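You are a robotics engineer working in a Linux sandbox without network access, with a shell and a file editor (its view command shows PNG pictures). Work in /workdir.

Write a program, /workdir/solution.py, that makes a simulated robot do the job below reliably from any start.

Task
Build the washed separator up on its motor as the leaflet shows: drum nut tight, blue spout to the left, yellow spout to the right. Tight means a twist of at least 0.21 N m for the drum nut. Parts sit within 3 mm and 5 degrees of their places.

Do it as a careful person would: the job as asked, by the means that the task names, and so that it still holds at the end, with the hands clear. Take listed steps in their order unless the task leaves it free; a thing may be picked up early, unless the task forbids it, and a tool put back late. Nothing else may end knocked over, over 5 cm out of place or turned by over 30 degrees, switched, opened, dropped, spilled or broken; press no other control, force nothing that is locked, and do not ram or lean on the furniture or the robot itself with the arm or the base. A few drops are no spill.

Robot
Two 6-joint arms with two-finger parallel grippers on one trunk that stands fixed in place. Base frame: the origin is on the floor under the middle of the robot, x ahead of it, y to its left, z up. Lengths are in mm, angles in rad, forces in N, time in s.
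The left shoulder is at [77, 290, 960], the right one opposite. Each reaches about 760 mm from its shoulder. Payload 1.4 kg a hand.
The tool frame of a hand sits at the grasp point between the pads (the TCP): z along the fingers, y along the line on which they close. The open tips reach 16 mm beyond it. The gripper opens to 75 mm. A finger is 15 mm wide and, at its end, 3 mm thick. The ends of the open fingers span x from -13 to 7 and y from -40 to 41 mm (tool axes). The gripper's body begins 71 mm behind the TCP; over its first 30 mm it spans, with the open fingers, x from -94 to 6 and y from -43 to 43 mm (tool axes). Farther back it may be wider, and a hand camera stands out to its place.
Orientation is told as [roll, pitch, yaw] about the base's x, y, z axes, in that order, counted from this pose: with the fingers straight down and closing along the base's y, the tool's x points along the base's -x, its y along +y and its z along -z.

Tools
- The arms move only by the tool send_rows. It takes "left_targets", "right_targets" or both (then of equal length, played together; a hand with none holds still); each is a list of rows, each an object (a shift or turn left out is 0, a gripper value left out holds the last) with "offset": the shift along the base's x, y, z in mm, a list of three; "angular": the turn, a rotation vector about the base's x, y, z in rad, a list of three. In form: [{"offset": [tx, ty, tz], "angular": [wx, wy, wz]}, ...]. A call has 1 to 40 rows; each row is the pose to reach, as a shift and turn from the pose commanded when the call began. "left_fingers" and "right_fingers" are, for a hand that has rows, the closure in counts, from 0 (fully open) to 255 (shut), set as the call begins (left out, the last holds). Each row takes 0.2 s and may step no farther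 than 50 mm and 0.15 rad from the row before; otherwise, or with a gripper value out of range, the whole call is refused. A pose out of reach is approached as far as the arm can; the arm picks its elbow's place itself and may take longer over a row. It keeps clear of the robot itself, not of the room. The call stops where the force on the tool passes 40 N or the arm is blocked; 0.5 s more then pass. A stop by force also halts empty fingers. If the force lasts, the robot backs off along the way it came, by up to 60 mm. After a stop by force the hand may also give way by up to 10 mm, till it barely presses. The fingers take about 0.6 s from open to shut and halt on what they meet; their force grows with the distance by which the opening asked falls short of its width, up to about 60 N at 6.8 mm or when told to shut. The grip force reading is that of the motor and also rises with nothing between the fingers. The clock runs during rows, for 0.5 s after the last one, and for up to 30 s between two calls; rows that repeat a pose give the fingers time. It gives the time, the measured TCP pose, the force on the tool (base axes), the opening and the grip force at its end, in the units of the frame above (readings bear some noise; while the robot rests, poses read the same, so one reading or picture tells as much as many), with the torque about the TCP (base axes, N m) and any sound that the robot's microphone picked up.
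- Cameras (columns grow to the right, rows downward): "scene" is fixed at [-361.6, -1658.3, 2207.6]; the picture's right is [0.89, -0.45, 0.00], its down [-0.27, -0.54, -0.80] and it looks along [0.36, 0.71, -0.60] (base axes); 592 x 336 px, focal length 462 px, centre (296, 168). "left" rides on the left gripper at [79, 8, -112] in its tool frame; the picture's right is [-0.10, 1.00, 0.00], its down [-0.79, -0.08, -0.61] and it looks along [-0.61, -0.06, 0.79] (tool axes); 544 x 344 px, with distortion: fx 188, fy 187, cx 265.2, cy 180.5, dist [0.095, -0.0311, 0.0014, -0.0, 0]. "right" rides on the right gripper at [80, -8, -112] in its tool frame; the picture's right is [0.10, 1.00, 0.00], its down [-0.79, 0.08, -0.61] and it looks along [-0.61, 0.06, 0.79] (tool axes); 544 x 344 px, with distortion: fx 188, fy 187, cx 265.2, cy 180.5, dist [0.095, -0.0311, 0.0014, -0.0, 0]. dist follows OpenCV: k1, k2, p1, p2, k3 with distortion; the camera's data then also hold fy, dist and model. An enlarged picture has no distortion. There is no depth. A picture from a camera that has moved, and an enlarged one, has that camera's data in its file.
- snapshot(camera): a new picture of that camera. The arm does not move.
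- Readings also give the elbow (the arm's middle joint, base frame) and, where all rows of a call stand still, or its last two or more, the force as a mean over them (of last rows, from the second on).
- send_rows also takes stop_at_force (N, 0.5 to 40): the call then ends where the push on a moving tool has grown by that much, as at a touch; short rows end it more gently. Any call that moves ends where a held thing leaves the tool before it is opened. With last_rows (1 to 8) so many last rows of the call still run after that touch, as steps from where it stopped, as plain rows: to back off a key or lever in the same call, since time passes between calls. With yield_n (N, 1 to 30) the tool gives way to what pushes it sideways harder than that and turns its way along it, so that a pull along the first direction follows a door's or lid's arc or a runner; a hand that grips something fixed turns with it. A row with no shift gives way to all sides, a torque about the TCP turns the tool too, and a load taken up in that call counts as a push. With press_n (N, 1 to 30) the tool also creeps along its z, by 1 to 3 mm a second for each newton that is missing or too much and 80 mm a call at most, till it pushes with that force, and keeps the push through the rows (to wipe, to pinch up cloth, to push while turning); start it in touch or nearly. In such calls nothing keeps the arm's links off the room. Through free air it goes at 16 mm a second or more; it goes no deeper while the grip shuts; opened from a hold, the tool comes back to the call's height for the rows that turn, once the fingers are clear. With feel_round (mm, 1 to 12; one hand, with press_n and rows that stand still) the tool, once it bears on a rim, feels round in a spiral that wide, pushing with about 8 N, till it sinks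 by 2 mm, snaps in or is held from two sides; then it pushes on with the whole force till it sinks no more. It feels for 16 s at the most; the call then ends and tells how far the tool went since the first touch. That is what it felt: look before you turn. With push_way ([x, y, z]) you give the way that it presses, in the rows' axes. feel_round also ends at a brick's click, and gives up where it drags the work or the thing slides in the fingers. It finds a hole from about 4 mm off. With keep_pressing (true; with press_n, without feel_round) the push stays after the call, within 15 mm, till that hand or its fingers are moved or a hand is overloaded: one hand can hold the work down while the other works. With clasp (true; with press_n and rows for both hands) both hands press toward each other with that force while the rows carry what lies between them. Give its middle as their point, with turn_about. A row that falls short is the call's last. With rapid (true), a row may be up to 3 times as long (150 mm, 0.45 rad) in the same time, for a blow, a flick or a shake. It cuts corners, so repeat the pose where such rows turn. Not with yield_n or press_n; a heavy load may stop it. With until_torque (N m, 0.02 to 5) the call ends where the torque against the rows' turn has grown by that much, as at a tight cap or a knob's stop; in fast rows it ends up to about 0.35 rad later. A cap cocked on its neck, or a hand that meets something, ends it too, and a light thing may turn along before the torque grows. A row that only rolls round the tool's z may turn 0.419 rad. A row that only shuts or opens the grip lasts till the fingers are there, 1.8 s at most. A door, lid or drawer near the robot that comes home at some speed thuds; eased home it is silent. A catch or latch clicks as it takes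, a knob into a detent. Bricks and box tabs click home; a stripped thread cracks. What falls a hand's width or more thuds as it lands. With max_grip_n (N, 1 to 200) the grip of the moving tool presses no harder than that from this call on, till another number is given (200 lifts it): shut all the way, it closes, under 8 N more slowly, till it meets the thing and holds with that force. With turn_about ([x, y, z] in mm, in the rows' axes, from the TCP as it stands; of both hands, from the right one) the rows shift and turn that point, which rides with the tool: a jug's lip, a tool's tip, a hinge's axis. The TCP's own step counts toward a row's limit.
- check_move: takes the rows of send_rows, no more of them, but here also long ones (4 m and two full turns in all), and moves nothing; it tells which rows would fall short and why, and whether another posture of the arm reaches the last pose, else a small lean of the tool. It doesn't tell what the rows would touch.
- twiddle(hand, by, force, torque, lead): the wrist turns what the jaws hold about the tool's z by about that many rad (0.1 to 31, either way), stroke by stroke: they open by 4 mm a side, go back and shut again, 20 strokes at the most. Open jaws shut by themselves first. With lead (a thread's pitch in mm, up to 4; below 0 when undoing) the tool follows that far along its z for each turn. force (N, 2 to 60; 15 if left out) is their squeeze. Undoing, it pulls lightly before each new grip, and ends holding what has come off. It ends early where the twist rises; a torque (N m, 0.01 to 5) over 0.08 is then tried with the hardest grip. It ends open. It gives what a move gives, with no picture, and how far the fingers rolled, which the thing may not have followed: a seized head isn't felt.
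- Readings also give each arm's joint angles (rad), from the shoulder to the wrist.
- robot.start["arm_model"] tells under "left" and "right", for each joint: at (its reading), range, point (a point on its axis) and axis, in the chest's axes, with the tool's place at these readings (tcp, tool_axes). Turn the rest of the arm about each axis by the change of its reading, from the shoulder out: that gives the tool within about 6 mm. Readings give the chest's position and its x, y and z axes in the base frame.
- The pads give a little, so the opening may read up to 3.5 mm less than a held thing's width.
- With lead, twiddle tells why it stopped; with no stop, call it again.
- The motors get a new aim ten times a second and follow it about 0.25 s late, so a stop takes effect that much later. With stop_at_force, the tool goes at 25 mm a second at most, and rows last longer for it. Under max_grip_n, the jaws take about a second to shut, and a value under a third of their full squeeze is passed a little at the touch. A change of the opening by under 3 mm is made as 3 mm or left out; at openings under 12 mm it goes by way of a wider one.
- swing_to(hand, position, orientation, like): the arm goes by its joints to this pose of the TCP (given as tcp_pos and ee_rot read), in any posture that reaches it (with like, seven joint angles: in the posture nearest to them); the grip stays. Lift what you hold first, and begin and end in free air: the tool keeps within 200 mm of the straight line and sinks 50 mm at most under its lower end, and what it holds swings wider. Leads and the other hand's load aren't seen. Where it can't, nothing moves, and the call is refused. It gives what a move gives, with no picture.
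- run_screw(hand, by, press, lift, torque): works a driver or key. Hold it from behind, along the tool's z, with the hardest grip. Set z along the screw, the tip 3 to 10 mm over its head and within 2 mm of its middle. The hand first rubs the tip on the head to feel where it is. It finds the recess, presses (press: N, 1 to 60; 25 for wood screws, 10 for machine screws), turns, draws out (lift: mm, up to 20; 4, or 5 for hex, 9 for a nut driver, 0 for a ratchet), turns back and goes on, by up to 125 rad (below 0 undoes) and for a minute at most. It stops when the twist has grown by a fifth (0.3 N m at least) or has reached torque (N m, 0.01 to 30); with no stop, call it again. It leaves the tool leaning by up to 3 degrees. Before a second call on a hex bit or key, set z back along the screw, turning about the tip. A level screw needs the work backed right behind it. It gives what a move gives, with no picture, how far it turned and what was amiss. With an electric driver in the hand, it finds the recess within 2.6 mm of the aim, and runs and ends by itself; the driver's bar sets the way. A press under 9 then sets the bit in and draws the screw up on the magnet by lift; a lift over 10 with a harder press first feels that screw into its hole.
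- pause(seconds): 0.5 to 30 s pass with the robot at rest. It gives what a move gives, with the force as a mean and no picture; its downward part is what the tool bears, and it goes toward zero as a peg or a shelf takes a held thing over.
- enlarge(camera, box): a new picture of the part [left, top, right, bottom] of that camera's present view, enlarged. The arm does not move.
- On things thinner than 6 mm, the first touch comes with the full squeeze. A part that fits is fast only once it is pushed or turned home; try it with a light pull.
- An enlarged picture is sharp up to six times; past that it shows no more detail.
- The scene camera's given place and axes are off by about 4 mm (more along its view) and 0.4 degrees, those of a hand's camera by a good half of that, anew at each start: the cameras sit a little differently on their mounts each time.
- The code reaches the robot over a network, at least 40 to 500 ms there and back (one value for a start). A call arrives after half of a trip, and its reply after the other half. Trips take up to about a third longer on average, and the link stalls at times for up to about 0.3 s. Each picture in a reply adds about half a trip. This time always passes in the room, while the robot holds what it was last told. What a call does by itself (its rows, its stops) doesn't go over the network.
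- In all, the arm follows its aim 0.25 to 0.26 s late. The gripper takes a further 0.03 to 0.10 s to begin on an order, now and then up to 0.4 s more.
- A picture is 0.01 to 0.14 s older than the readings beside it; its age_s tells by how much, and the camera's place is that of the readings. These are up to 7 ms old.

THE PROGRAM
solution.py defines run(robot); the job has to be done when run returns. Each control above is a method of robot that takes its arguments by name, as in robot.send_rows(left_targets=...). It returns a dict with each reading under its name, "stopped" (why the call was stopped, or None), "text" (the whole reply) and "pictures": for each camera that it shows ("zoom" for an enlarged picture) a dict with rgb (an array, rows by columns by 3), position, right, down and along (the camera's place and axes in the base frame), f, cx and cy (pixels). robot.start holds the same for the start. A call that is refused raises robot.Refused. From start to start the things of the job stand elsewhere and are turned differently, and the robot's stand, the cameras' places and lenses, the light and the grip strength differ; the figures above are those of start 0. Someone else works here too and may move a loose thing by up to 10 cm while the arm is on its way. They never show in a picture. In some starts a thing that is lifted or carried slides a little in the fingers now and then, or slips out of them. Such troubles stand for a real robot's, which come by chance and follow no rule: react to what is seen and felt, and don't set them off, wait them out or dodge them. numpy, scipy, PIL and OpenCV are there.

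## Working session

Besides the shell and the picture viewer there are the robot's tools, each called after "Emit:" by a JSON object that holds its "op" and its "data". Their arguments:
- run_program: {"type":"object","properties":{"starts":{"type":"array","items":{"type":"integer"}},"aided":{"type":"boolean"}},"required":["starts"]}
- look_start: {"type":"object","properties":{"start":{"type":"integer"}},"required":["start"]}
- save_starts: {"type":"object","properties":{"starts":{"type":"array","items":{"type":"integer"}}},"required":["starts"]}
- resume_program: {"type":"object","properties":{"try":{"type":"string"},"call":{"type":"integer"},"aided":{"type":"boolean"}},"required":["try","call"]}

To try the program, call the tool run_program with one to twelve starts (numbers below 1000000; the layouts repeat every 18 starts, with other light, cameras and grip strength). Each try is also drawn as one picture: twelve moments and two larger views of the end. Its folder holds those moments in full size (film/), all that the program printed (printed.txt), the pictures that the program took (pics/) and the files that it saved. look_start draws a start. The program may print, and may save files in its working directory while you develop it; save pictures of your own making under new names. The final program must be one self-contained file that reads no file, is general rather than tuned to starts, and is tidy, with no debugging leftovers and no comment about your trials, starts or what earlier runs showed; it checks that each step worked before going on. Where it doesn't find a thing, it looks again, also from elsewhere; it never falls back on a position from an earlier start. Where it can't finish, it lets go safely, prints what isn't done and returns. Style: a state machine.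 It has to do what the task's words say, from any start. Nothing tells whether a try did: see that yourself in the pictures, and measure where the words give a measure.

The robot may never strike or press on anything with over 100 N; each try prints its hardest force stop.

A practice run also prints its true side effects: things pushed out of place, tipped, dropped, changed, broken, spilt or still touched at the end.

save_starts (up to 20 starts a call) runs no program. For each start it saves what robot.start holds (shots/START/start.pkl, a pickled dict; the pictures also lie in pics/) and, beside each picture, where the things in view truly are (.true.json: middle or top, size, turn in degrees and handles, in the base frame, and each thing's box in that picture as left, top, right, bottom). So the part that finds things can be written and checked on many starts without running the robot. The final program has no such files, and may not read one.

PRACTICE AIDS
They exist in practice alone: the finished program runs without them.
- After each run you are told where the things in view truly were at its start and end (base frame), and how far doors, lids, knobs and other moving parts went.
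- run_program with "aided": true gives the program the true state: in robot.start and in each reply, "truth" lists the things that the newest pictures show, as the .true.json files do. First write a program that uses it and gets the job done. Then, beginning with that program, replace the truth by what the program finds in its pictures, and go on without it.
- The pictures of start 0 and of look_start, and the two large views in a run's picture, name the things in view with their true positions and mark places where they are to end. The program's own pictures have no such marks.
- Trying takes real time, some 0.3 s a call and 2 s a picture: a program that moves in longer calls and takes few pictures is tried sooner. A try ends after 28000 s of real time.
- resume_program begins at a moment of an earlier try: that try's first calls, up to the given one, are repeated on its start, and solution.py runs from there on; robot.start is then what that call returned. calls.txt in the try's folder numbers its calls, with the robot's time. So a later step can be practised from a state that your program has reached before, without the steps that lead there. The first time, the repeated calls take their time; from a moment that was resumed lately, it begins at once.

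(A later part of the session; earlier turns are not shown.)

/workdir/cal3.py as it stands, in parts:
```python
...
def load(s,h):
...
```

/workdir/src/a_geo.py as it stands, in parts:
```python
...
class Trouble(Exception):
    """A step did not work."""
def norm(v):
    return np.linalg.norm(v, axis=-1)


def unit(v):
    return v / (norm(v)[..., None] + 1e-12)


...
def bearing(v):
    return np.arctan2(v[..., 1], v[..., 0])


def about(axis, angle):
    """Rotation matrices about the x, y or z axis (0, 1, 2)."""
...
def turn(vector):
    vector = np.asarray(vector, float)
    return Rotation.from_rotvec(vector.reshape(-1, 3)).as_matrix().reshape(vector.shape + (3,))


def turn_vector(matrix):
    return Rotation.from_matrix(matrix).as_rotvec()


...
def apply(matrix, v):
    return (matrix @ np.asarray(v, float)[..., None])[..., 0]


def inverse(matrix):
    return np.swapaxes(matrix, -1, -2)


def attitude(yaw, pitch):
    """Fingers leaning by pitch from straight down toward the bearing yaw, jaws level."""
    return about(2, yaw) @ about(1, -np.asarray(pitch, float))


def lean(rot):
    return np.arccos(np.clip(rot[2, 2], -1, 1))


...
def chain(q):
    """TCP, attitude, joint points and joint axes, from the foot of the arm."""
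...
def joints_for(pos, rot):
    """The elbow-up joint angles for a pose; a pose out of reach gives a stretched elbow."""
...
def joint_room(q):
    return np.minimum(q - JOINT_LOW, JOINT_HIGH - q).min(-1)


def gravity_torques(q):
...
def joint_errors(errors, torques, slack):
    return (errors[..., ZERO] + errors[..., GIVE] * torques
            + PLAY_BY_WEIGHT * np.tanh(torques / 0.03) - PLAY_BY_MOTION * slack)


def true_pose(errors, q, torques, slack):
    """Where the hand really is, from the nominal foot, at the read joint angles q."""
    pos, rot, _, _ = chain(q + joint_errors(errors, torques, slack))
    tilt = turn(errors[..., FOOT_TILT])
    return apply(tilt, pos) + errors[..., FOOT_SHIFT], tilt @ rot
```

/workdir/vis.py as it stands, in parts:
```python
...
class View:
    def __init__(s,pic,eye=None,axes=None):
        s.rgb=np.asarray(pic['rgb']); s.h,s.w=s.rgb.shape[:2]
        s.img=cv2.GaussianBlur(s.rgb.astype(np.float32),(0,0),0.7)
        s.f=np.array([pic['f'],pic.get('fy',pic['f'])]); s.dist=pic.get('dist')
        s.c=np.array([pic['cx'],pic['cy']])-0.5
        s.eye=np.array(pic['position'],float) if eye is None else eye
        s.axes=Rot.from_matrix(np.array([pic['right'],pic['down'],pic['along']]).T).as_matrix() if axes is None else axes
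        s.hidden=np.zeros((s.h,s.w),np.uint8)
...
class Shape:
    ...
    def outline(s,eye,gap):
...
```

```bash
cd /workdir; cat > src/b_vis.py <<'E'


# ---------------------------------------------------------------- round parts and how they look

class Shape:
    """A solid of revolution standing on z = 0.

    profile: its (r, z) outline. rims: circles that show as edges, (r, z, side, weight), where
    side 1 means brighter inside the circle and -1 outside. flanks: (r, z, r, z, weight) cones
    whose contour shows. patches: (r, z) circles that have the part's colour.
    """
    CELL = 0.25

    def __init__(self, colour, profile, rims, flanks=(), patches=()):
        self.colour = colour
        self.profile = np.array(profile, float)
        self.rims = np.array(rims, float)
        self.flanks = np.array(flanks, float).reshape(-1, 5)
        self.patches = np.array(patches, float).reshape(-1, 2)
        self.radius, self.top = self.profile.max(0)
        self.bottom = self.profile[:, 1].min()
        grid = np.zeros((int((self.top - self.bottom) / self.CELL) + 6,
                         int(self.radius / self.CELL) + 4), np.uint8)
        cells = (self.profile - [0, self.bottom]) / self.CELL + [0, 2]
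        cv2.fillPoly(grid, [np.rint(cells).astype(np.int32)], 1)
        self.solid = grid > 0

    def contains(self, points):
        row = np.rint((points[..., 2] - self.bottom) / self.CELL).astype(int) + 2
        col = np.rint(norm(points[..., :2]) / self.CELL).astype(int)
        return self.solid[np.clip(row, 0, len(self.solid) - 1), np.minimum(col, self.solid.shape[1] - 1)]

    def hides(self, points, eye):
        """Which points this solid hides from the eye (both in its own frame)."""
        ray = unit(eye - points)
        a = norm(ray[:, :2]) ** 2 + 1e-9
        b = (points[:, :2] * ray[:, :2]).sum(1)
        root = np.sqrt(np.maximum(b * b - a * (norm(points[:, :2]) ** 2 - self.radius ** 2), 0))
        rise = np.where(abs(ray[:, 2]) < 1e-6, 1e-6, ray[:, 2])
        slab = (np.array([[self.bottom], [self.top]]) - points[:, 2]) / rise
        near = np.maximum(np.maximum((-b - root) / a, slab.min(0)), 1.5)
        far = np.minimum(np.minimum((root - b) / a, slab.max(0)), norm(eye - points))
        hidden = np.zeros(len(points), bool)
        k = far > near
        depth = near[k, None] + (far - near)[k, None] * np.linspace(0, 1, 70)
        hidden[k] = self.contains(points[k, None] + depth[..., None] * ray[k, None]).any(1)
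        return hidden

    def edges(self, eye, gap):
        """Points of the edges that the eye sees: rows of point, tangent, side and weight."""
        rows = []
        for r, z, side, weight in self.rims:
            a = np.linspace(0, 2 * np.pi, int(np.clip(2 * np.pi * r / gap, 12, 170)), endpoint=False)
            c, s, one = np.cos(a), np.sin(a), np.ones(len(a))
            rows.append(np.c_[r * c, r * s, z * one, -s, c, 0 * one, side * one, weight * one])
        for r1, z1, r2, z2, weight in self.flanks:
            k = (r1 + (r2 - r1) * (eye[2] - z1) / (z2 - z1)) / (norm(eye[:2]) + 1e-6)
            for a in bearing(eye) + np.arccos(k) * np.array([1, -1]) if abs(k) < 0.9 else ():
                low, high = apply(about(2, a), [[r1, 0, z1], [r2, 0, z2]])
                t = np.linspace(0.1, 0.9, int(np.clip(norm(high - low) / gap, 2, 50)))[:, None]
                rows.append(np.c_[low + t * (high - low), unit(high - low) + 0 * t, 0 * t, weight + 0 * t])
        rows = np.vstack(rows)
        level = abs(rows[:, 5:6]) < 1e-6
        lifted = rows[:, :3] + np.where(level, 0, 0.6) * unit(rows[:, :3] * FLAT)
        return rows[~self.hides(lifted, eye)]

    def skin(self, eye):
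        """Points of the coloured patches that the eye sees."""
        a = np.linspace(0, 2 * np.pi, 14, endpoint=False)
        points = np.vstack([np.c_[r * np.cos(a), r * np.sin(a), z + 0 * a] for r, z in self.patches])
        return points[~self.hides(points, eye)]


class Body:
    """A shape at a place."""

    def __init__(self, shape, pos, rot=LEVEL):
        self.shape, self.pos, self.rot = shape, np.array(pos, float), rot

    def local(self, points):
        return (points - self.pos) @ self.rot

    def point(self, height):
        return self.pos + height * self.rot[:, 2]

    def hides(self, points, eye):
        return self.shape.hides(self.local(points), self.local(eye))


def mirrored(points, gap):
    return [(np.array(points, float) + [0, gap / 2, 0]) * [1, side, 1] for side in (1, -1)]


# Convex pieces of a finger (from its pad outward) and of the gripper's body, in hand axes.
FINGER_TIP = [(-7, 0, -16), (-7, 3, -16), (6, 0, -16), (6, 2, -16), (13.5, 0, -6), (26, 0, 12),
              (26, 3, 12), (-7, 6.5, 12), (-7, 0, 12)]
FINGER_ROOT = [(26, 0, 12), (26, 3, 12), (-7, 6.5, 12), (-7, 0, 12), (-7, 23.5, 47), (-7, 25, 68),
               (-7, 0, 68), (60, 0, 64), (60, 16, 64)]
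PALM = [(x, y, z) for x in (-6, 70) for y in (-44, 44) for z in (64, 100)]
FINGER_POINT = np.array([-6., 1.7, -15.5])


class View:
    """A picture with its camera's place."""

    def __init__(self, picture, eye=None, axes=None):
        self.rgb = np.asarray(picture['rgb'])
        self.image = cv2.GaussianBlur(self.rgb.astype(np.float32), (0, 0), 0.7)
        self.size = np.array(self.rgb.shape[1::-1])
        self.focal = np.array([picture['f'], picture.get('fy', picture['f'])], float)
        self.centre = np.array([picture['cx'], picture['cy']]) - 0.5
        self.distortion = picture.get('dist')
        self.eye, self.axes = camera_place(picture) if eye is None else (eye, axes)
        self.hidden = np.zeros(self.rgb.shape[:2], np.uint8)
        self.hidden[[0, 1, -2, -1]] = self.hidden[:, [0, 1, -2, -1]] = 1
        self.maps = {}

    def project(self, points):
        c = (points - self.eye) @ self.axes
        n = c[..., :2] / np.maximum(c[..., 2:], 1.0)
        if self.distortion is not None:
            k1, k2, p1, p2 = self.distortion[:4]
            x, y = n[..., 0], n[..., 1]
            r = np.minimum(x * x + y * y, 3.2)
            gain = 1 + k1 * r + k2 * r * r
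            n = np.stack([x * gain + 2 * p1 * x * y + p2 * (r + 2 * x * x),
                          y * gain + p1 * (r + 2 * y * y) + 2 * p2 * x * y], -1)
        return n * self.focal + self.centre

    def pixel_size(self, point):
        return max((point - self.eye) @ self.axes[:, 2], 40.0) / self.focal[0]

    def at(self, image, pixels):
        """The image's values at the nearest pixels."""
        p = np.clip(pixels + 0.5, 0, self.size - 1).astype(int)
        return image[p[..., 1], p[..., 0]]

    def sees(self, points):
        return self.at(self.hidden, self.project(points)) == 0

    def hide(self, solids, margin):
        """Marks what the convex solids cover, with a margin in pixels."""
        mask = np.zeros_like(self.hidden)
        for points in solids:
            pixels = np.rint(np.clip(self.project(points), -4000, 4000)).astype(np.int32)
            cv2.fillConvexPoly(mask, cv2.convexHull(pixels), 1)
        self.hidden |= cv2.dilate(mask, np.ones((2 * margin + 1,) * 2, np.uint8))

    def edge_map(self, blur):
        """Edge strength times the cosine and sine of twice the edge's angle."""
        if blur not in self.maps:
            gx, gy = (cv2.Sobel(self.image, cv2.CV_32F, *d) / 4 for d in ((1, 0), (0, 1)))
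            xx, xy, yy = (gx * gx).sum(2), (gx * gy).sum(2), (gy * gy).sum(2)
            strength = np.sqrt(xx + yy) / (self.image.mean(2) + 30)
            gain = strength / (strength + 0.25) / (xx + yy + 1e-3) * (self.hidden == 0)
            self.maps[blur] = cv2.GaussianBlur(np.dstack([(xx - yy) * gain, 2 * xy * gain]), (0, 0), blur)
        return self.maps[blur]

    def nearest_edges(self, pixels, normals, sides, spread):
        """How far along each normal the likeliest edge lies, and how clear it is (0 to 1)."""
        t = np.arange(-int(2.5 * spread) - 2, int(2.5 * spread) + 2.1, 0.5)
        line = pixels[:, None] + t[:, None] * normals[:, None]
        along = 1.5 * normals[:, None, ::-1] * [1, -1]
        colours = sum(cv2.remap(self.image, (line + k * along).astype(np.float32), None, cv2.INTER_LINEAR,
                                borderMode=cv2.BORDER_REPLICATE) for k in (-1, 0, 1)) / 3
        step = colours[:, 4:] - colours[:, :-4]
        size = norm(step)
        contrast = (size / (colours[:, 2:-2].mean(2) + 30))[:, 1:-1]
        trust = np.where(step.sum(2)[:, 1:-1] * sides[:, None] > 0, 0.3, 1.0)
        peak = (size[:, 1:-1] >= size[:, :-2]) & (size[:, 1:-1] > size[:, 2:]) & (contrast > 0.06)
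        merit = peak * trust * contrast / (contrast + 0.25) * np.exp(-0.5 * (t[3:-3] / spread) ** 2)
        n, k = np.arange(len(pixels)), merit.argmax(1)
        a, b, c = size[n, k], size[n, k + 1], size[n, k + 2]
        offset = t[k + 3] + 0.25 * (a - c) / np.minimum(a - 2 * b + c, -1e-6)
        return offset, peak[n, k] * trust[n, k] * contrast[n, k] / (contrast[n, k] + 0.12)


def camera_place(picture):
    axes = np.array([picture['right'], picture['down'], picture['along']], float).T
    return np.array(picture['position'], float), Rotation.from_matrix(axes).as_matrix()


def visible_edges(view, body, others, gap):
    """The body's edge rows (own frame) that no other body hides, a gap of pixels apart."""
    rows = body.shape.edges(body.local(view.eye), gap * view.pixel_size(body.pos))
    for other in others:
        rows = rows[~other.hides(body.pos + rows[:, :3] @ body.rot.T, view.eye)]
    return rows


def pixels_and_normals(view, body, rows):
    points = body.pos + rows[:, :3] @ body.rot.T
    pixels = view.project(points)
    tangents = unit(view.project(points + 0.1 * rows[:, 3:6] @ body.rot.T) - pixels)
    return points, pixels, tangents[:, ::-1] * [-1, 1]


def edge_scores(view, body, shifts, others=(), blur=1.0):
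    """For each shift of the body: how well its edges lie on the picture's, and how much shows."""
    rows = visible_edges(view, body, others, 4)
    rows = rows[::len(rows) // 140 + 1]
    points, _, normals = pixels_and_normals(view, body, rows)
    angle = 2 * bearing(normals)
    pixels = view.project(points + shifts[:, None])
    field = view.at(view.edge_map(blur), pixels)
    weight = rows[:, 7] / (rows[:, 7].sum() + 1e-9)
    return ((field[..., 0] * np.cos(angle) + field[..., 1] * np.sin(angle)) @ weight,
            (view.at(view.hidden, pixels) == 0) @ weight)


class Fit(Body):
    """A body drawn onto the edges of a picture, starting from a guess.

    leeway: how far the guess may be off, in x, y, z and in lean. support: the share of its edges
    that the picture has. The measurement and its covariance are those of the picture alone.
    """

    def __init__(self, view, guess, leeway, others=(), spread=4.0):
        super().__init__(guess.shape, guess.pos, guess.rot)
        prior = np.diag(1 / np.r_[leeway, leeway[3]] ** 2)
        moved, step = np.zeros(5), np.zeros(5)
        self.support, self.count = 0.0, 0
        self.measured, self.covariance = guess, np.diag([1e4, 1e4, 1e4, 1, 1])
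        for k, width in enumerate(np.geomspace(spread, 1.0, 7)):
            if k % 3 == 0:
                rows = visible_edges(view, self, others, 4)
            points, pixels, normals = pixels_and_normals(view, self, rows)
            weight = rows[:, 7] * (view.at(view.hidden, pixels) == 0)
            if weight.sum() < 8:
                return
            outward = view.project(points + 0.1 * unit(rows[:, :3] * FLAT) @ self.rot.T) - pixels
            offset, clear = view.nearest_edges(
                pixels, normals, rows[:, 6] * np.sign((outward * normals).sum(1)), width)
            motions = [*np.eye(3), *(np.cross(axis, points - self.pos) for axis in np.eye(3)[:2])]
            slope = np.stack([((view.project(points + 1e-3 * m) - pixels) * normals).sum(1) / 1e-3
                              for m in motions], 1)
            step = np.zeros(5)
            for _ in range(4):
                pull = weight * clear / (1 + ((offset - slope @ step) / (0.6 * width)) ** 2) / width ** 2
                information = slope.T @ (slope * pull[:, None])
                step = np.linalg.solve(information + prior, slope.T @ (pull * offset) - prior @ moved)
            moved += step
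            self.pos, self.rot = self.pos + step[:3], turn(np.r_[step[3:], 0]) @ self.rot
        miss = offset - slope @ step
        self.count = weight.sum()
        self.support = (weight * (clear > 0.25) * (abs(miss) < 1.0)).sum() / self.count
        self.covariance = np.linalg.inv(information + np.diag(1 / np.array([40, 40, 40, .2, .2]) ** 2))
        free = self.covariance @ (slope.T @ (pull * miss))
        self.measured = Body(self.shape, self.pos + free[:3], turn(np.r_[free[3:], 0]) @ self.rot)


def grid(reach, step):
    """Shifts that fill the box of the given half sides."""
    axes = [np.arange(-int(r / s), int(r / s) + 1) * s for r, s in zip(reach, np.broadcast_to(step, 3))]
    return np.stack(np.meshgrid(*axes), -1).reshape(-1, 3)


def best_shifts(shifts, scores, apart, count):
    chosen, scores = [], scores.copy()
    while len(chosen) < count and np.isfinite(scores).any():
        chosen.append(scores.argmax())
        scores[norm(shifts - shifts[chosen[-1]]) < apart] = -np.inf
    return chosen


def match(view, guess, leeway, others=()):
    """Seeks the body round the guess and fits it; the best of a few beginnings wins."""
    leeway = np.array(leeway, float)
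    pixel = view.pixel_size(guess.pos)
    along = unit(guess.pos - view.eye)
    across = unit(np.cross(along, view.axes[:, 1]))
    frame = np.array([across, np.cross(along, across), along])
    reach = 2.5 * norm(frame[:2] * leeway[:3])
    step = max(2 * pixel, reach.max() / 14)
    shifts = grid([*reach, 0], step) @ frame[:2].T.dot(np.eye(2, 3)).T
    lean_in = (shifts / leeway[:3] ** 2) @ along / (along ** 2 / leeway[:3] ** 2).sum()
    shifts -= lean_in[:, None] * along
    scores, _ = edge_scores(view, guess, shifts, others, round(step / pixel / 2 + 0.5))
    scores *= np.exp(-0.03 * norm(shifts / leeway[:3]) ** 2)
    fits = [Fit(view, Body(guess.shape, guess.pos + shifts[k], guess.rot), leeway, others,
                max(3.0, 1.2 * step / pixel))
            for k in best_shifts(shifts, scores, 2.5 * step, 3) if scores[k] >= 0.7 * scores.max()]
    return max(fits or [Fit(view, guess, leeway, others)], key=lambda fit: fit.support)
E
cat > src/c_cal.py <<'E'


# ---------------------------------------------------------------- learning the arms' errors

class Posture:
    """An arm's read joint angles, with the state of the play in its gears (-1 to 1)."""

    def __init__(self, q, slack):
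        self.q, self.slack, self.torques = q, slack, gravity_torques(q)


class Calibration:
    """Finds each arm's errors from all that its camera has seen of upright things."""
    TABLE_GUESS = (730.0, 20.0)
    WORK_POSE = np.array([340., 0., -160.])

    def __init__(self, feet, mounts):
        self.feet, self.mounts = feet, mounts
        self.scaled = {hand: np.zeros(len(SPREAD)) for hand in HANDS}
        self.table = self.TABLE_GUESS[0]
        self.landmarks = []
        self.sightings = {hand: [] for hand in HANDS}
        self.tips = {hand: [] for hand in HANDS}
        self.home = Posture(joints_for(self.WORK_POSE, LEVEL), 0)

    def errors(self, hand):
        return USUAL + SPREAD * self.scaled[hand]

    def mount(self, hand, errors=None):
        """The camera's place and axes in hand axes."""
        errors = self.errors(hand) if errors is None else errors
        eye, axes = self.mounts[hand]
        return eye + errors[..., CAMERA_SHIFT], axes @ turn(errors[..., CAMERA_TURN])

    def hand_pose(self, hand, posture, errors=None):
        errors = self.errors(hand) if errors is None else errors
        pos, rot = true_pose(errors, posture.q, posture.torques, posture.slack)
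        return pos + self.feet[hand], rot

    def camera_pose(self, hand, posture, errors=None):
        pos, rot = self.hand_pose(hand, posture, errors)
        eye, axes = self.mount(hand, errors)
        return pos + apply(rot, eye), rot @ axes

    def joints(self, hand, pos, rot, slack=0):
        """The joint readings at which the hand truly has this pose."""
        errors = self.errors(hand)
        back = turn(-errors[FOOT_TILT])
        q = joints_for(apply(back, pos - self.feet[hand] - errors[FOOT_SHIFT]), back @ rot)
        return q - joint_errors(errors, gravity_torques(q - errors[ZERO]), slack)

    def new_landmark(self, pos):
        self.landmarks.append(np.array(pos[:2]))
        return len(self.landmarks) - 1

    def add(self, hand, view, fit, landmark, height):
        """Takes in a fit of an upright thing that stands so high over the table."""
        ray = fit.pos - view.eye
        noise = fit.covariance + np.diag([.5, .5, .5, .2 * DEG, .2 * DEG]) ** 2
        noise[:3, :3] += np.outer(ray, ray) * 0.004 ** 2
        self.sightings[hand].append((
            view.posture.q, view.posture.torques, view.posture.slack, view.axes, fit.measured.pos - view.eye,
            fit.measured.rot[:, 2], np.linalg.inv(np.linalg.cholesky(noise)), landmark, height))
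        self.solve()

    def misfits(self, hand, scaled, places):
        """Weighted misfits of the sightings, for each row of scaled errors."""
        q, torques, slack, axes_then, offset, axis, whiten, _, _ = places[0]
        posture = Posture.__new__(Posture)
        posture.q, posture.torques, posture.slack = q, torques, slack
        eye, axes = self.camera_pose(hand, posture, (USUAL + SPREAD * scaled)[:, None])
        back = axes_then @ inverse(axes)
        miss = np.concatenate([apply(back, places[1] - eye) - offset,
                               np.cross(axis, back[..., 2])[..., :2]], -1)
        return apply(whiten, miss), whiten[..., :3] @ back[0]

    def side_misfits(self, hand, scaled):
        """Misfits of the fingertips' images, and of a TCP that is read nearly right at work."""
        errors = USUAL + SPREAD * scaled
        rows = [(self.hand_pose(hand, self.home, errors)[0] - self.feet[hand] - self.WORK_POSE) / 2.5]
        eye, axes = self.mount(hand, errors)
        for point, ray in self.tips[hand]:
            seen = apply(inverse(axes), point - eye)
            rows.append((seen[:, :2] - ray * seen[:, 2:]) / 0.3)
        return np.hstack(rows)

    def solve(self, rounds=2):
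        n = len(SPREAD)
        size = 2 * n + 1 + 2 * len(self.landmarks)
        for _ in range(rounds):
            normal = np.diag(np.r_[np.ones(2 * n), self.TABLE_GUESS[1] ** -2, np.full(size - 2 * n - 1, 1e-5)])
            pull = np.zeros(size)
            pull[2 * n] = (self.TABLE_GUESS[0] - self.table) / self.TABLE_GUESS[1] ** 2
            for k, hand in enumerate(HANDS):
                own = slice(k * n, (k + 1) * n)
                trial = self.scaled[hand] + 1e-3 * np.eye(n + 1, n, -1)
                side = self.side_misfits(hand, trial)
                slope = (side[1:] - side[0]) / 1e-3
                normal[own, own] += slope @ slope.T
                pull[own] -= slope @ side[0] + self.scaled[hand]
                if not self.sightings[hand]:
                    continue
                data = [np.array(column) for column in zip(*self.sightings[hand])]
                marks, heights = data[-2:]
                places = np.c_[np.array(self.landmarks)[marks], self.table + heights]
                miss, by_place = self.misfits(hand, trial, (data, places))
                slope = np.zeros((len(marks), 5, size))
                slope[..., own] = np.moveaxis(miss[1:] - miss[0], 0, -1) / 1e-3
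                slope[..., 2 * n] = by_place[..., 2]
                for axis in (0, 1):
                    slope[np.arange(len(marks)), :, 2 * n + 1 + 2 * marks + axis] = by_place[..., axis]
                trust = np.repeat(1 / np.sqrt(1 + norm(miss[0]) ** 2 / 12), 5)
                slope = slope.reshape(-1, size)
                normal += slope.T @ (slope * trust[:, None])
                pull -= slope.T @ (trust * miss[0].ravel())
            step = np.linalg.solve(normal, pull)
            for k, hand in enumerate(HANDS):
                self.scaled[hand] = self.scaled[hand] + step[k * n:(k + 1) * n]
            self.table += step[2 * n]
            self.landmarks = [p + d for p, d in zip(self.landmarks, step[2 * n + 1:].reshape(-1, 2))]
E
cat > src/d_arm.py <<'E'


# ---------------------------------------------------------------- moving an arm

class Arm:
    """One arm with its gripper and camera; all poses are true ones, as far as they are known."""
    FRICTION_LAG = np.array([2.6, 5.0, 5.0, 4.0, 4.5, 4.0]) * 1e-3
    WIDEST = 75.0

    def __init__(self, robot, name, calibration):
        self.robot, self.name, self.calibration = robot, name, calibration
        self.foot = calibration.feet[name]
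        self.lens = robot.start['pictures'][name]
        self.posture = Posture(self.read_joints(*read_pose(robot.start, name)), np.zeros(6))
        self.note(robot.start)
        self.commanded = self.posture.q

    def read_joints(self, pos, rot):
        return joints_for(pos - self.foot, rot)

    def set_posture(self, q):
        self.posture = Posture(q, np.clip(self.posture.slack + (q - self.posture.q) / 0.003, -1, 1))

    def note(self, reply):
        self.set_posture(self.read_joints(*read_pose(reply, self.name)))
        self.opening = reply[self.name + '_opening']
        self.force = np.array(reply[self.name + '_contact_force'])
        self.moment = np.array(reply[self.name + '_moment'])

    def pose(self):
        return self.calibration.hand_pose(self.name, self.posture)

    def joints(self, pos, rot):
        return self.calibration.joints(self.name, pos, rot)

    def send(self, path, opening=None, **options):
        """Plays joint readings as rows. Returns why the call was stopped, or None."""
        start, start_rot, _, _ = chain(self.commanded)
        pos, rot, _, _ = chain(np.array(path))
        options[self.name + '_targets'] = [{'offset': (p - start).tolist(), 'angular': w.tolist()}
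                                           for p, w in zip(pos, turn_vector(rot @ start_rot.T))]
        if opening is not None:
            options[self.name + '_fingers'] = int(round(255 * (1 - np.clip(opening / self.WIDEST, 0, 1))))
        reply = self.robot.send_rows(**options)
        self.note(reply)
        astray = reply['stopped'] or 'out of reach' in reply['text']
        self.commanded = self.posture.q if astray else np.array(path[-1])
        return reply['stopped']

    def rows_along(self, joints, speed):
        """Spaces rows along a dense joint path, easing in and out."""
        joints = np.vstack([self.commanded, joints])
        pos, rot, _, _ = chain(joints)
        cost = np.maximum.reduce([norm(np.diff(pos, axis=0)) / min(0.2 * speed, 44),
                                  norm(turn_vector(rot[1:] @ inverse(rot[:-1]))) / 0.13,
                                  abs(np.diff(joints, axis=0)).max(1) / 0.15])
        done = np.r_[0, np.cumsum(cost + 1e-9)]
        count = int(np.ceil(done[-1] + 0.9))
        pace = np.minimum(1, 0.55 * np.minimum(np.arange(count) + 1, count - np.arange(count)))
        marks = np.cumsum(pace) / pace.sum() * done[-1]
        return np.stack([np.interp(marks, done, column) for column in joints.T], 1)

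    def follow(self, pos, rot, speed=220, **options):
        """Moves through a dense list of poses, leading each joint by its friction at the end."""
        joints = self.joints(pos, rot)
        if joint_room(joints[-1]) < -0.02:
            raise Trouble('a pose is out of reach')
        before = joints[-3] if len(joints) > 12 else self.posture.q
        way = np.clip((joints[-1] - before) / 0.002, -1, 1)
        joints = joints + np.linspace(0, 1, len(joints) + 1)[1:, None] * way * (self.FRICTION_LAG + PLAY_BY_MOTION)
        rows = self.rows_along(joints, speed)
        rows = np.vstack([rows, rows[-1]])
        for first in range(0, len(rows), 40):
            stopped = self.send(rows[first:first + 40], **options)
            if stopped:
                return stopped
        return None

    def move(self, pos, rot, speed=150, **options):
        """Moves in a straight line."""
        start, start_rot = self.pose()
        twist = turn_vector(rot @ start_rot.T)
        t = np.linspace(0, 1, int(max(norm(pos - start) / 5, norm(twist) / 0.03)) + 2)[1:, None]
        return self.follow(start + t * (pos - start), turn(t * twist) @ start_rot, speed, **options)

    def settle(self, pos, rot, tolerance=0.5, tries=3):
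        """Nudges the hand against its friction till the readings put it at the pose."""
        for _ in range(tries):
            if norm(self.pose()[0] - pos) < tolerance:
                return
            miss = self.calibration.joints(self.name, pos, rot, self.posture.slack) - self.posture.q
            way = np.clip(miss / 0.0015, -1, 1)
            held = (self.commanded - self.posture.q) * np.sign(miss)
            lead = np.maximum(held, self.FRICTION_LAG * abs(way)) * np.sign(miss) * (abs(way) > 0.4)
            play = PLAY_BY_MOTION * (way - self.posture.slack) * (abs(way) > 0.7)
            self.send([self.posture.q + miss + lead + 0.7 * play] * 2)

    def grip(self, opening, rows=3, **options):
        return self.send([self.commanded] * rows, opening, **options)

    def look(self, points=None):
        """A picture: the whole view, or an enlargement round the given points."""
        if points is not None:
            pixels = View(self.lens, *self.calibration.camera_pose(self.name, self.posture)).project(points)
        for _ in range(3):
            if points is None:
                picture = self.robot.snapshot(camera=self.name)['pictures'][self.name]
            else:
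                picture = enlarge(self.robot, self.name, pixels, self.lens['rgb'].shape)
            eye, axes = camera_place(picture)
            mount_eye, mount_axes = self.calibration.mounts[self.name]
            rot = axes @ mount_axes.T
            before = self.pose()[0]
            self.set_posture(self.read_joints(eye - rot @ mount_eye, rot))
            if norm(self.pose()[0] - before) < 1.5:
                break
        view = View(picture, *self.calibration.camera_pose(self.name, self.posture))
        view.posture = self.posture
        pos, rot = self.pose()
        solids = [np.array(PALM)] + mirrored(FINGER_TIP, self.opening) + mirrored(FINGER_ROOT, self.opening)
        view.hide([pos + solid @ rot.T for solid in solids], int(view.focal[0] / 110) + 1)
        return view

    def refresh(self, view):
        """Puts a view's camera where the calibration now has it."""
        view.eye, view.axes = self.calibration.camera_pose(self.name, view.posture)
        return view


def read_pose(reply, hand):
    return np.array(reply[hand + '_tcp_pos'], float), Rotation.from_euler('xyz', reply[hand + '_ee_rot']).as_matrix()


def enlarge(robot, camera, pixels, shape):
    """An enlarged picture round these pixels of the camera's whole view."""
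    size = np.array(shape[1::-1], float)
    low, high = np.clip(pixels.min(0), 0, size), np.clip(pixels.max(0), 0, size)
    half = size / 2 * np.clip(((high - low) / size).max(), 1 / 5.5, 0.95)
    middle = np.clip((low + high) / 2, half, size - half)
    box = np.rint(np.r_[middle - half, middle + half]).astype(int).tolist()
    return robot.enlarge(camera=camera, box=box)['pictures']['zoom']


def make_arms(robot):
    feet, mounts = {}, {}
    for hand in HANDS:
        points = robot.start['arm_model'][hand]['point']
        feet[hand] = np.array(robot.start['chest position']) + [points[0][0], points[0][1], points[1][2]]
        pos, rot = read_pose(robot.start, hand)
        eye, axes = camera_place(robot.start['pictures'][hand])
        mounts[hand] = rot.T @ (eye - pos), rot.T @ axes
    calibration = Calibration(feet, mounts)
    return calibration, {hand: Arm(robot, hand, calibration) for hand in HANDS}


def frame_points(body, margin):
    """Points round a body, to aim a picture by."""
    a = np.linspace(0, 2 * np.pi, 12, endpoint=False)
    rims = body.shape.rims
    ring = np.c_[np.cos(a), np.sin(a), 0 * a]
    return body.pos + np.vstack([ring * (r + margin) + (z + side * margin / 2) * UP
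                                 for r, z in rims[:, :2] for side in (1, -1)]) @ body.rot.T
E
cat > lib.py <<'E'
import glob,pickle,os,sys,time
for _f in sorted(glob.glob('/workdir/src/[a-y]*.py')): exec(compile(open(_f).read(),_f,'exec'))
np.set_printoptions(precision=2,suppress=True,linewidth=200)
def draw(view,bodies,sc=1,others=(),label=''):
    im=(255*(view.rgb[:,:,::-1]/255.)**0.75).astype(np.uint8)
    e=cv2.morphologyEx(view.hidden,cv2.MORPH_GRADIENT,np.ones((2,2),np.uint8))>0; im[e]=(255,120,0)
    if sc!=1: im=cv2.resize(im,None,fx=sc,fy=sc,interpolation=cv2.INTER_CUBIC)
    for k,b in enumerate(bodies):
        rows=visible_edges(view,b,[o for o in list(bodies)+list(others) if o is not b],6)
        for u,v in (view.project(b.pos+rows[:,:3]@b.rot.T)+.5)*sc-.5:
            if abs(u)<3000 and abs(v)<3000: cv2.circle(im,(int(u*16),int(v*16)),12,[(0,255,0),(255,0,255),(0,255,255)][k%3],-1,cv2.LINE_AA,4)
    cv2.putText(im,label,(3,im.shape[0]-6),0,.42,(0,255,255),1)
    return im
def tile(ims,cols,out='/workdir/v/a.png',sc=1):
    H=max(i.shape[0] for i in ims);W=max(i.shape[1] for i in ims);M=np.zeros(((len(ims)+cols-1)//cols*H,cols*W,3),np.uint8)
    for k,i in enumerate(ims): M[k//cols*H:k//cols*H+i.shape[0],k%cols*W:k%cols*W+i.shape[1]]=i
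    cv2.imwrite(out,M if sc==1 else cv2.resize(M,None,fx=sc,fy=sc,interpolation=cv2.INTER_AREA))
E
cat > solution.py <<'E'
import os; os.environ['OMP_NUM_THREADS']='1'
exec(open('/workdir/lib.py').read())
def run(robot):
    cal,arms=make_arms(robot); log=[]
    E=pickle.load(open('/workdir/v/errs.pkl','rb'))
    for h in HANDS: cal.scaled[h]=(E[7,h]-USUAL)/(SPREAD+1e-12)
    T={t['name']:np.array(t['centre'][:2]+[t['foot_top_z'][0]]) for t in robot.start['truth']}
    L,R=arms['left'],arms['right']
    def box(p,r,h): return p+np.array([[x,y,z] for x in(-r,r) for y in(-r,r) for z in(0,h)])*[.85,.85,1]
    def shot(a,name,p,r,h):
        v=a.look(box(p,r,h) if p is not None else None); v.maps={};v.image=None; log.append((name,a.name,v,p))
    def eyeat(a,p,dist,yaw,pitch,tilt=0.15):
        # camera at dist from p, p shown a little above the fingertips
        rot=attitude(a_yaw(a,p)+yaw,pitch); d=attitude(a_yaw(a,p)+yaw,pitch+0.656-tilt)@-UP
        pos=p-d*dist-rot@cal.mount(a.name)[0]
        if joint_room(a.joints(pos,rot))<0.02: print('no reach',pos,yaw,pitch); return False
        p0,r0=a.pose(); z=max(905,pos[2],p0[2])
        s=[a.move(np.r_[p0[:2],max(p0[2],880)],r0,220) if joint_room(a.joints(np.r_[p0[:2],880],r0))>0 else 0,a.move(np.r_[pos[:2],max(pos[2],880)],rot,220) if joint_room(a.joints(np.r_[pos[:2],880],rot))>0 else 0,a.move(pos,rot)]
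        e=a.pose()[0]-pos; a.settle(pos,rot,.3,1); e1=a.pose()[0]-pos; a.settle(pos,rot,.3,1);e2=a.pose()[0]-pos; a.settle(pos,rot,.3,1)
        print(a.name,pos,s,e,e1,e2,a.pose()[0]-pos); return True
    a_yaw=lambda a,p:bearing(p-a.foot)
    # the left hand, seen by the right one
    R.move(np.array([380,-150,1000.]),attitude(1.2,.55))
    for k,rot in enumerate([attitude(0,.3),attitude(-1.3,.3),attitude(1.0,0.2)]):
        L.move(np.array([400,130,930.]),rot); shot(R,f'hand{k}',np.array([390,130,900.]),130,250); log.append(('handpose',L.pose()))
    L.move(np.array([350,350,950.]),attitude(0,.3))
    nut=np.array([335,-112,730.])
    for name,p,r,h,views in [('div',T['dividing disc'],36,27,[(170,0,.35),(190,-.4,.65)]),('ring',T['rubber ring'],50,4,[(170,0,.3),(200,0.3,.7)]),('disc',np.array([477,-313,750.]),40,17,[(190,0,.75)]),
            ('plug',T['milk plug'],35,90,[(230,0,.1),(220,-.5,.6)]),('float',T['float'],34,22,[(180,0,0),(180,0,.6)]),('nut',nut,35,12,[(180,0,0),(180,0,.6)])]:
        for k,(d,y,pt) in enumerate(views):
            if eyeat(R,p+h/2*UP,d,y,pt):
                if name in('float','nut') and k==0: shot(R,name+'w',None,0,0)
                shot(R,f'{name}{k}',p,r,h)
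    R.move(np.array([300,-300,950.]),attitude(0,.3))
    for name,p,r,h,views in [('motor',np.array([544,89,730.]),90,110,[(270,0,.3),(270,.4,.7)]),('spindle',np.array([544,89,815.]),30,25,[(190,0,.4)]),('base',T['drum base'],42,83,[(220,0,.1),(210,0,.65)]),('cover',T['drum cover'],42,48,[(190,0,.65)]),
            ('blue',np.array([372,275,730.]),115,34,[(230,0,0),(210,0,.6)]),('yellow',np.array([601,267,730.]),100,50,[(240,0,.25),(230,.6,.55)]),('bowl',T['milk bowl'],92,78,[(260,0,.15),(250,0,.7)]),('chamber',T['float chamber'],66,43,[(220,0,0),(210,0,.7)])]:
        for k,(d,y,pt) in enumerate(views):
            if eyeat(L,p+h/2*UP,d,y,pt,.25): shot(L,f'{name}{k}',p,r,h)
    pickle.dump([(l[0],l[1],{k:v for k,v in l[2].__dict__.items() if k!='posture'},l[3]) if len(l)>2 else l for l in log],open('log.pkl','wb'))
    for l in log:
        if len(l)>2: cv2.imwrite(l[0]+'.png',(255*(l[2].rgb[:,:,::-1]/255.)**.8).astype(np.uint8))
E
```

```text
(no output)
```

Emit:
{"op": "run_program", "data": {"starts": [7], "aided": true}}

```text
start 7: the program ran to its end; ended at 237 s after 183 calls; force stops 0; side effects: none; picture: runs/007_start7/film.png
truly, at the start (base frame, mm): drum base middle [412.0, 113.0, 771.0], turned 144.0 degrees; rubber ring middle [565.0, -308.0, 752.0], turned -87.0 degrees; cone disc middle [462.0, -50.0, 758.0], turned -87.0 degrees; cone disc middle [467.0, -138.0, 758.0], turned -87.0 degrees; cone disc middle [472.0, -225.0, 758.0], turned -87.0 degrees; cone disc middle [477.0, -313.0, 758.0], turned -87.0 degrees; cone disc middle [550.0, -45.0, 758.0], turned -87.0 degrees; cone disc middle [555.0, -133.0, 758.0], turned -87.0 degrees; dividing disc middle [560.0, -220.0, 763.0], turned -87.0 degrees; drum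 cover middle [347.0, 2.0, 754.0], turned -69.0 degrees; skim milk spout middle [377.0, 312.0, 747.0], turned 82.0 degrees; cream spout middle [638.0, 253.0, 755.0], turned -21.0 degrees; float chamber middle [364.0, 619.0, 751.0], turned 125.0 degrees; float middle [338.0, -312.0, 741.0], turned 31.0 degrees; milk bowl middle [562.0, 488.0, 769.0], turned -76.0 degrees; milk plug middle [347.0, -216.0, 780.0], turned -83.0 degrees
truly, at the end (base frame, mm): drum base middle [412.0, 113.0, 771.0], turned 144.0 degrees; rubber ring middle [565.0, -308.0, 752.0], turned -87.0 degrees; cone disc middle [462.0, -50.0, 758.0], turned -87.0 degrees; cone disc middle [467.0, -138.0, 758.0], turned -87.0 degrees; cone disc middle [472.0, -225.0, 758.0], turned -87.0 degrees; cone disc middle [477.0, -313.0, 758.0], turned -87.0 degrees; cone disc middle [550.0, -45.0, 758.0], turned -87.0 degrees; cone disc middle [555.0, -133.0, 758.0], turned -87.0 degrees; dividing disc middle [560.0, -220.0, 763.0], turned -87.0 degrees; drum cover middle [347.0, 2.0, 754.0], turned -69.0 degrees; skim milk spout middle [377.0, 312.0, 747.0], turned 82.0 degrees; cream spout middle [638.0, 253.0, 755.0], turned -21.0 degrees; float chamber middle [364.0, 619.0, 751.0], turned 125.0 degrees; float middle [338.0, -312.0, 741.0], turned 31.0 degrees; milk bowl middle [562.0, 488.0, 769.0], turned -76.0 degrees; milk plug middle [347.0, -216.0, 780.0], turned -83.0 degrees
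, None] [-0.78 -1.07  0.21] [-0.54 -0.04 -0.45] [-0.69 -0.41 -0.15] [1.2  0.72 0.68]
right [ 281.57 -192.41  831.82] [None, None, None] [-1.1  -0.54 -0.42] [-0.54 -0.55 -0.66] [-0.2   0.56 -0.1 ] [0.49 0.33 0.57]
right [ 330.13 -302.57  787.71] [None, None, None] [-0.55 -0.07  0.67] [-0.53 -0.03 -0.59] [-0.53 -0.3  -0.46] [ 0.36 -0.41  0.2 ]
right [ 305.22 -301.5   774.89] [None, None, None] [ 0.43 -0.8  41.77] [ 0.33 -0.8  41.77] [ 0.33 -0.8  41.77] [ 0.33 -0.8  41.67]
right [ 323.05 -109.17  782.71] [None, None, None] [-0.26 -0.73 -2.12] [ 0.33 -0.89 -1.8 ] [-0.37  0.58 -1.12] [-0.36 -0.51 -0.62]
right [ 302.47 -123.24  769.89] [None, None, None] [-0.15 -1.85 -2.94] [-2.77 -1.33 -3.73] [-0.46 -0.47 -0.67] [0.66 0.42 0.72]
left [482.05 107.63 909.1 ] [None, None, None] [-0.23  0.99 -0.68] [ 1.03  1.34 -0.64] [-0.35 -0.89  0.38] [-0.42  0.21 -0.68]
left [436.43  82.5  874.29] [None, None, None] [0.   0.68 0.37] [-1.37  0.09 -3.26] [ 0.33 -0.61  0.9 ] [-0.1  -0.16 -0.87]
left [523.9   89.39 889.17] [None, None, None] [-0.2  -0.96  0.52] [-0.58 -0.22 -1.37] [-0.78  0.26 -1.63] [-0.28 -0.32  0.43]
left [395.98 112.82 862.15] [None, None, None] [ 0.99  0.95 -0.34] [-0.72  0.23 -0.97] [ 0.36 -0.72  0.97] [ 0.2  -0.04 -0.42]
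left [363.65 129.98 836.51] [None, None, None] [-0.21  0.2  -0.36] [ 1.04 -0.59  0.12] [-0.52  0.23 -0.53] [-0.14  0.04 -0.27]
left [318.4   20.63 809.16] [None, None, None] [-0.23  0.89  0.24] [-0.89  1.   -2.48] [ 0.04  0.6  -1.34] [ 0.33 -0.58  0.05]
left [362.52 268.06 847.79] [None, None, None] [-0.35 -0.32 -0.72] [-1.19  0.2  -1.51] [ 0.85 -0.51  0.43] [ 0.14  0.08 -0.24]
left [324.18 271.12 814.46] [None, None, None] [-0.77  0.49 -1.78] [-0.43 -0.05 -1.08] [-0.2   0.11  0.17] [-0.2   0.11  0.17]
left [560.95 261.75 858.38] [None, None, None] [-0.84 -1.39 -0.69] [-1.06  0.21 -0.49] [-1.02 -0.12 -0.69] [ 1.06 -0.21 -0.15]
left [553.23 229.47 836.27] [None, None, None] [-0.55  1.   -0.69] [ 0.24 -0.08  0.05] [ 0.24 -0.08  0.05] [ 0.24 -0.08  0.05]
left [527.52 466.89 892.81] [None, None, None] [ 0.77 -0.7   0.79] [-0.36 -0.37 -0.23] [-0.24 -0.08 -0.56] [-0.53  0.14 -2.22]
left [480.78 449.37 849.32] [None, None, None] [-0.53  0.18 -0.91] [-0.35 -0.35 -0.58] [0.06 0.29 0.26] [ 0.35 -0.44  0.48]
left [366.14 610.12 843.1 ] [None, None, None] [-0.46 -1.26 -0.47] [-1.04 -0.23 -1.31] [ 0.15 -0.36 -0.12] [1.94 2.29 0.38]
left [332.41 574.71 813.89] [None, None, None] [-0.27 -0.44 -0.14] [-1.43 -0.7  -2.47] [-0.89 -0.73 -1.29] [1.18 1.59 1.57]
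```

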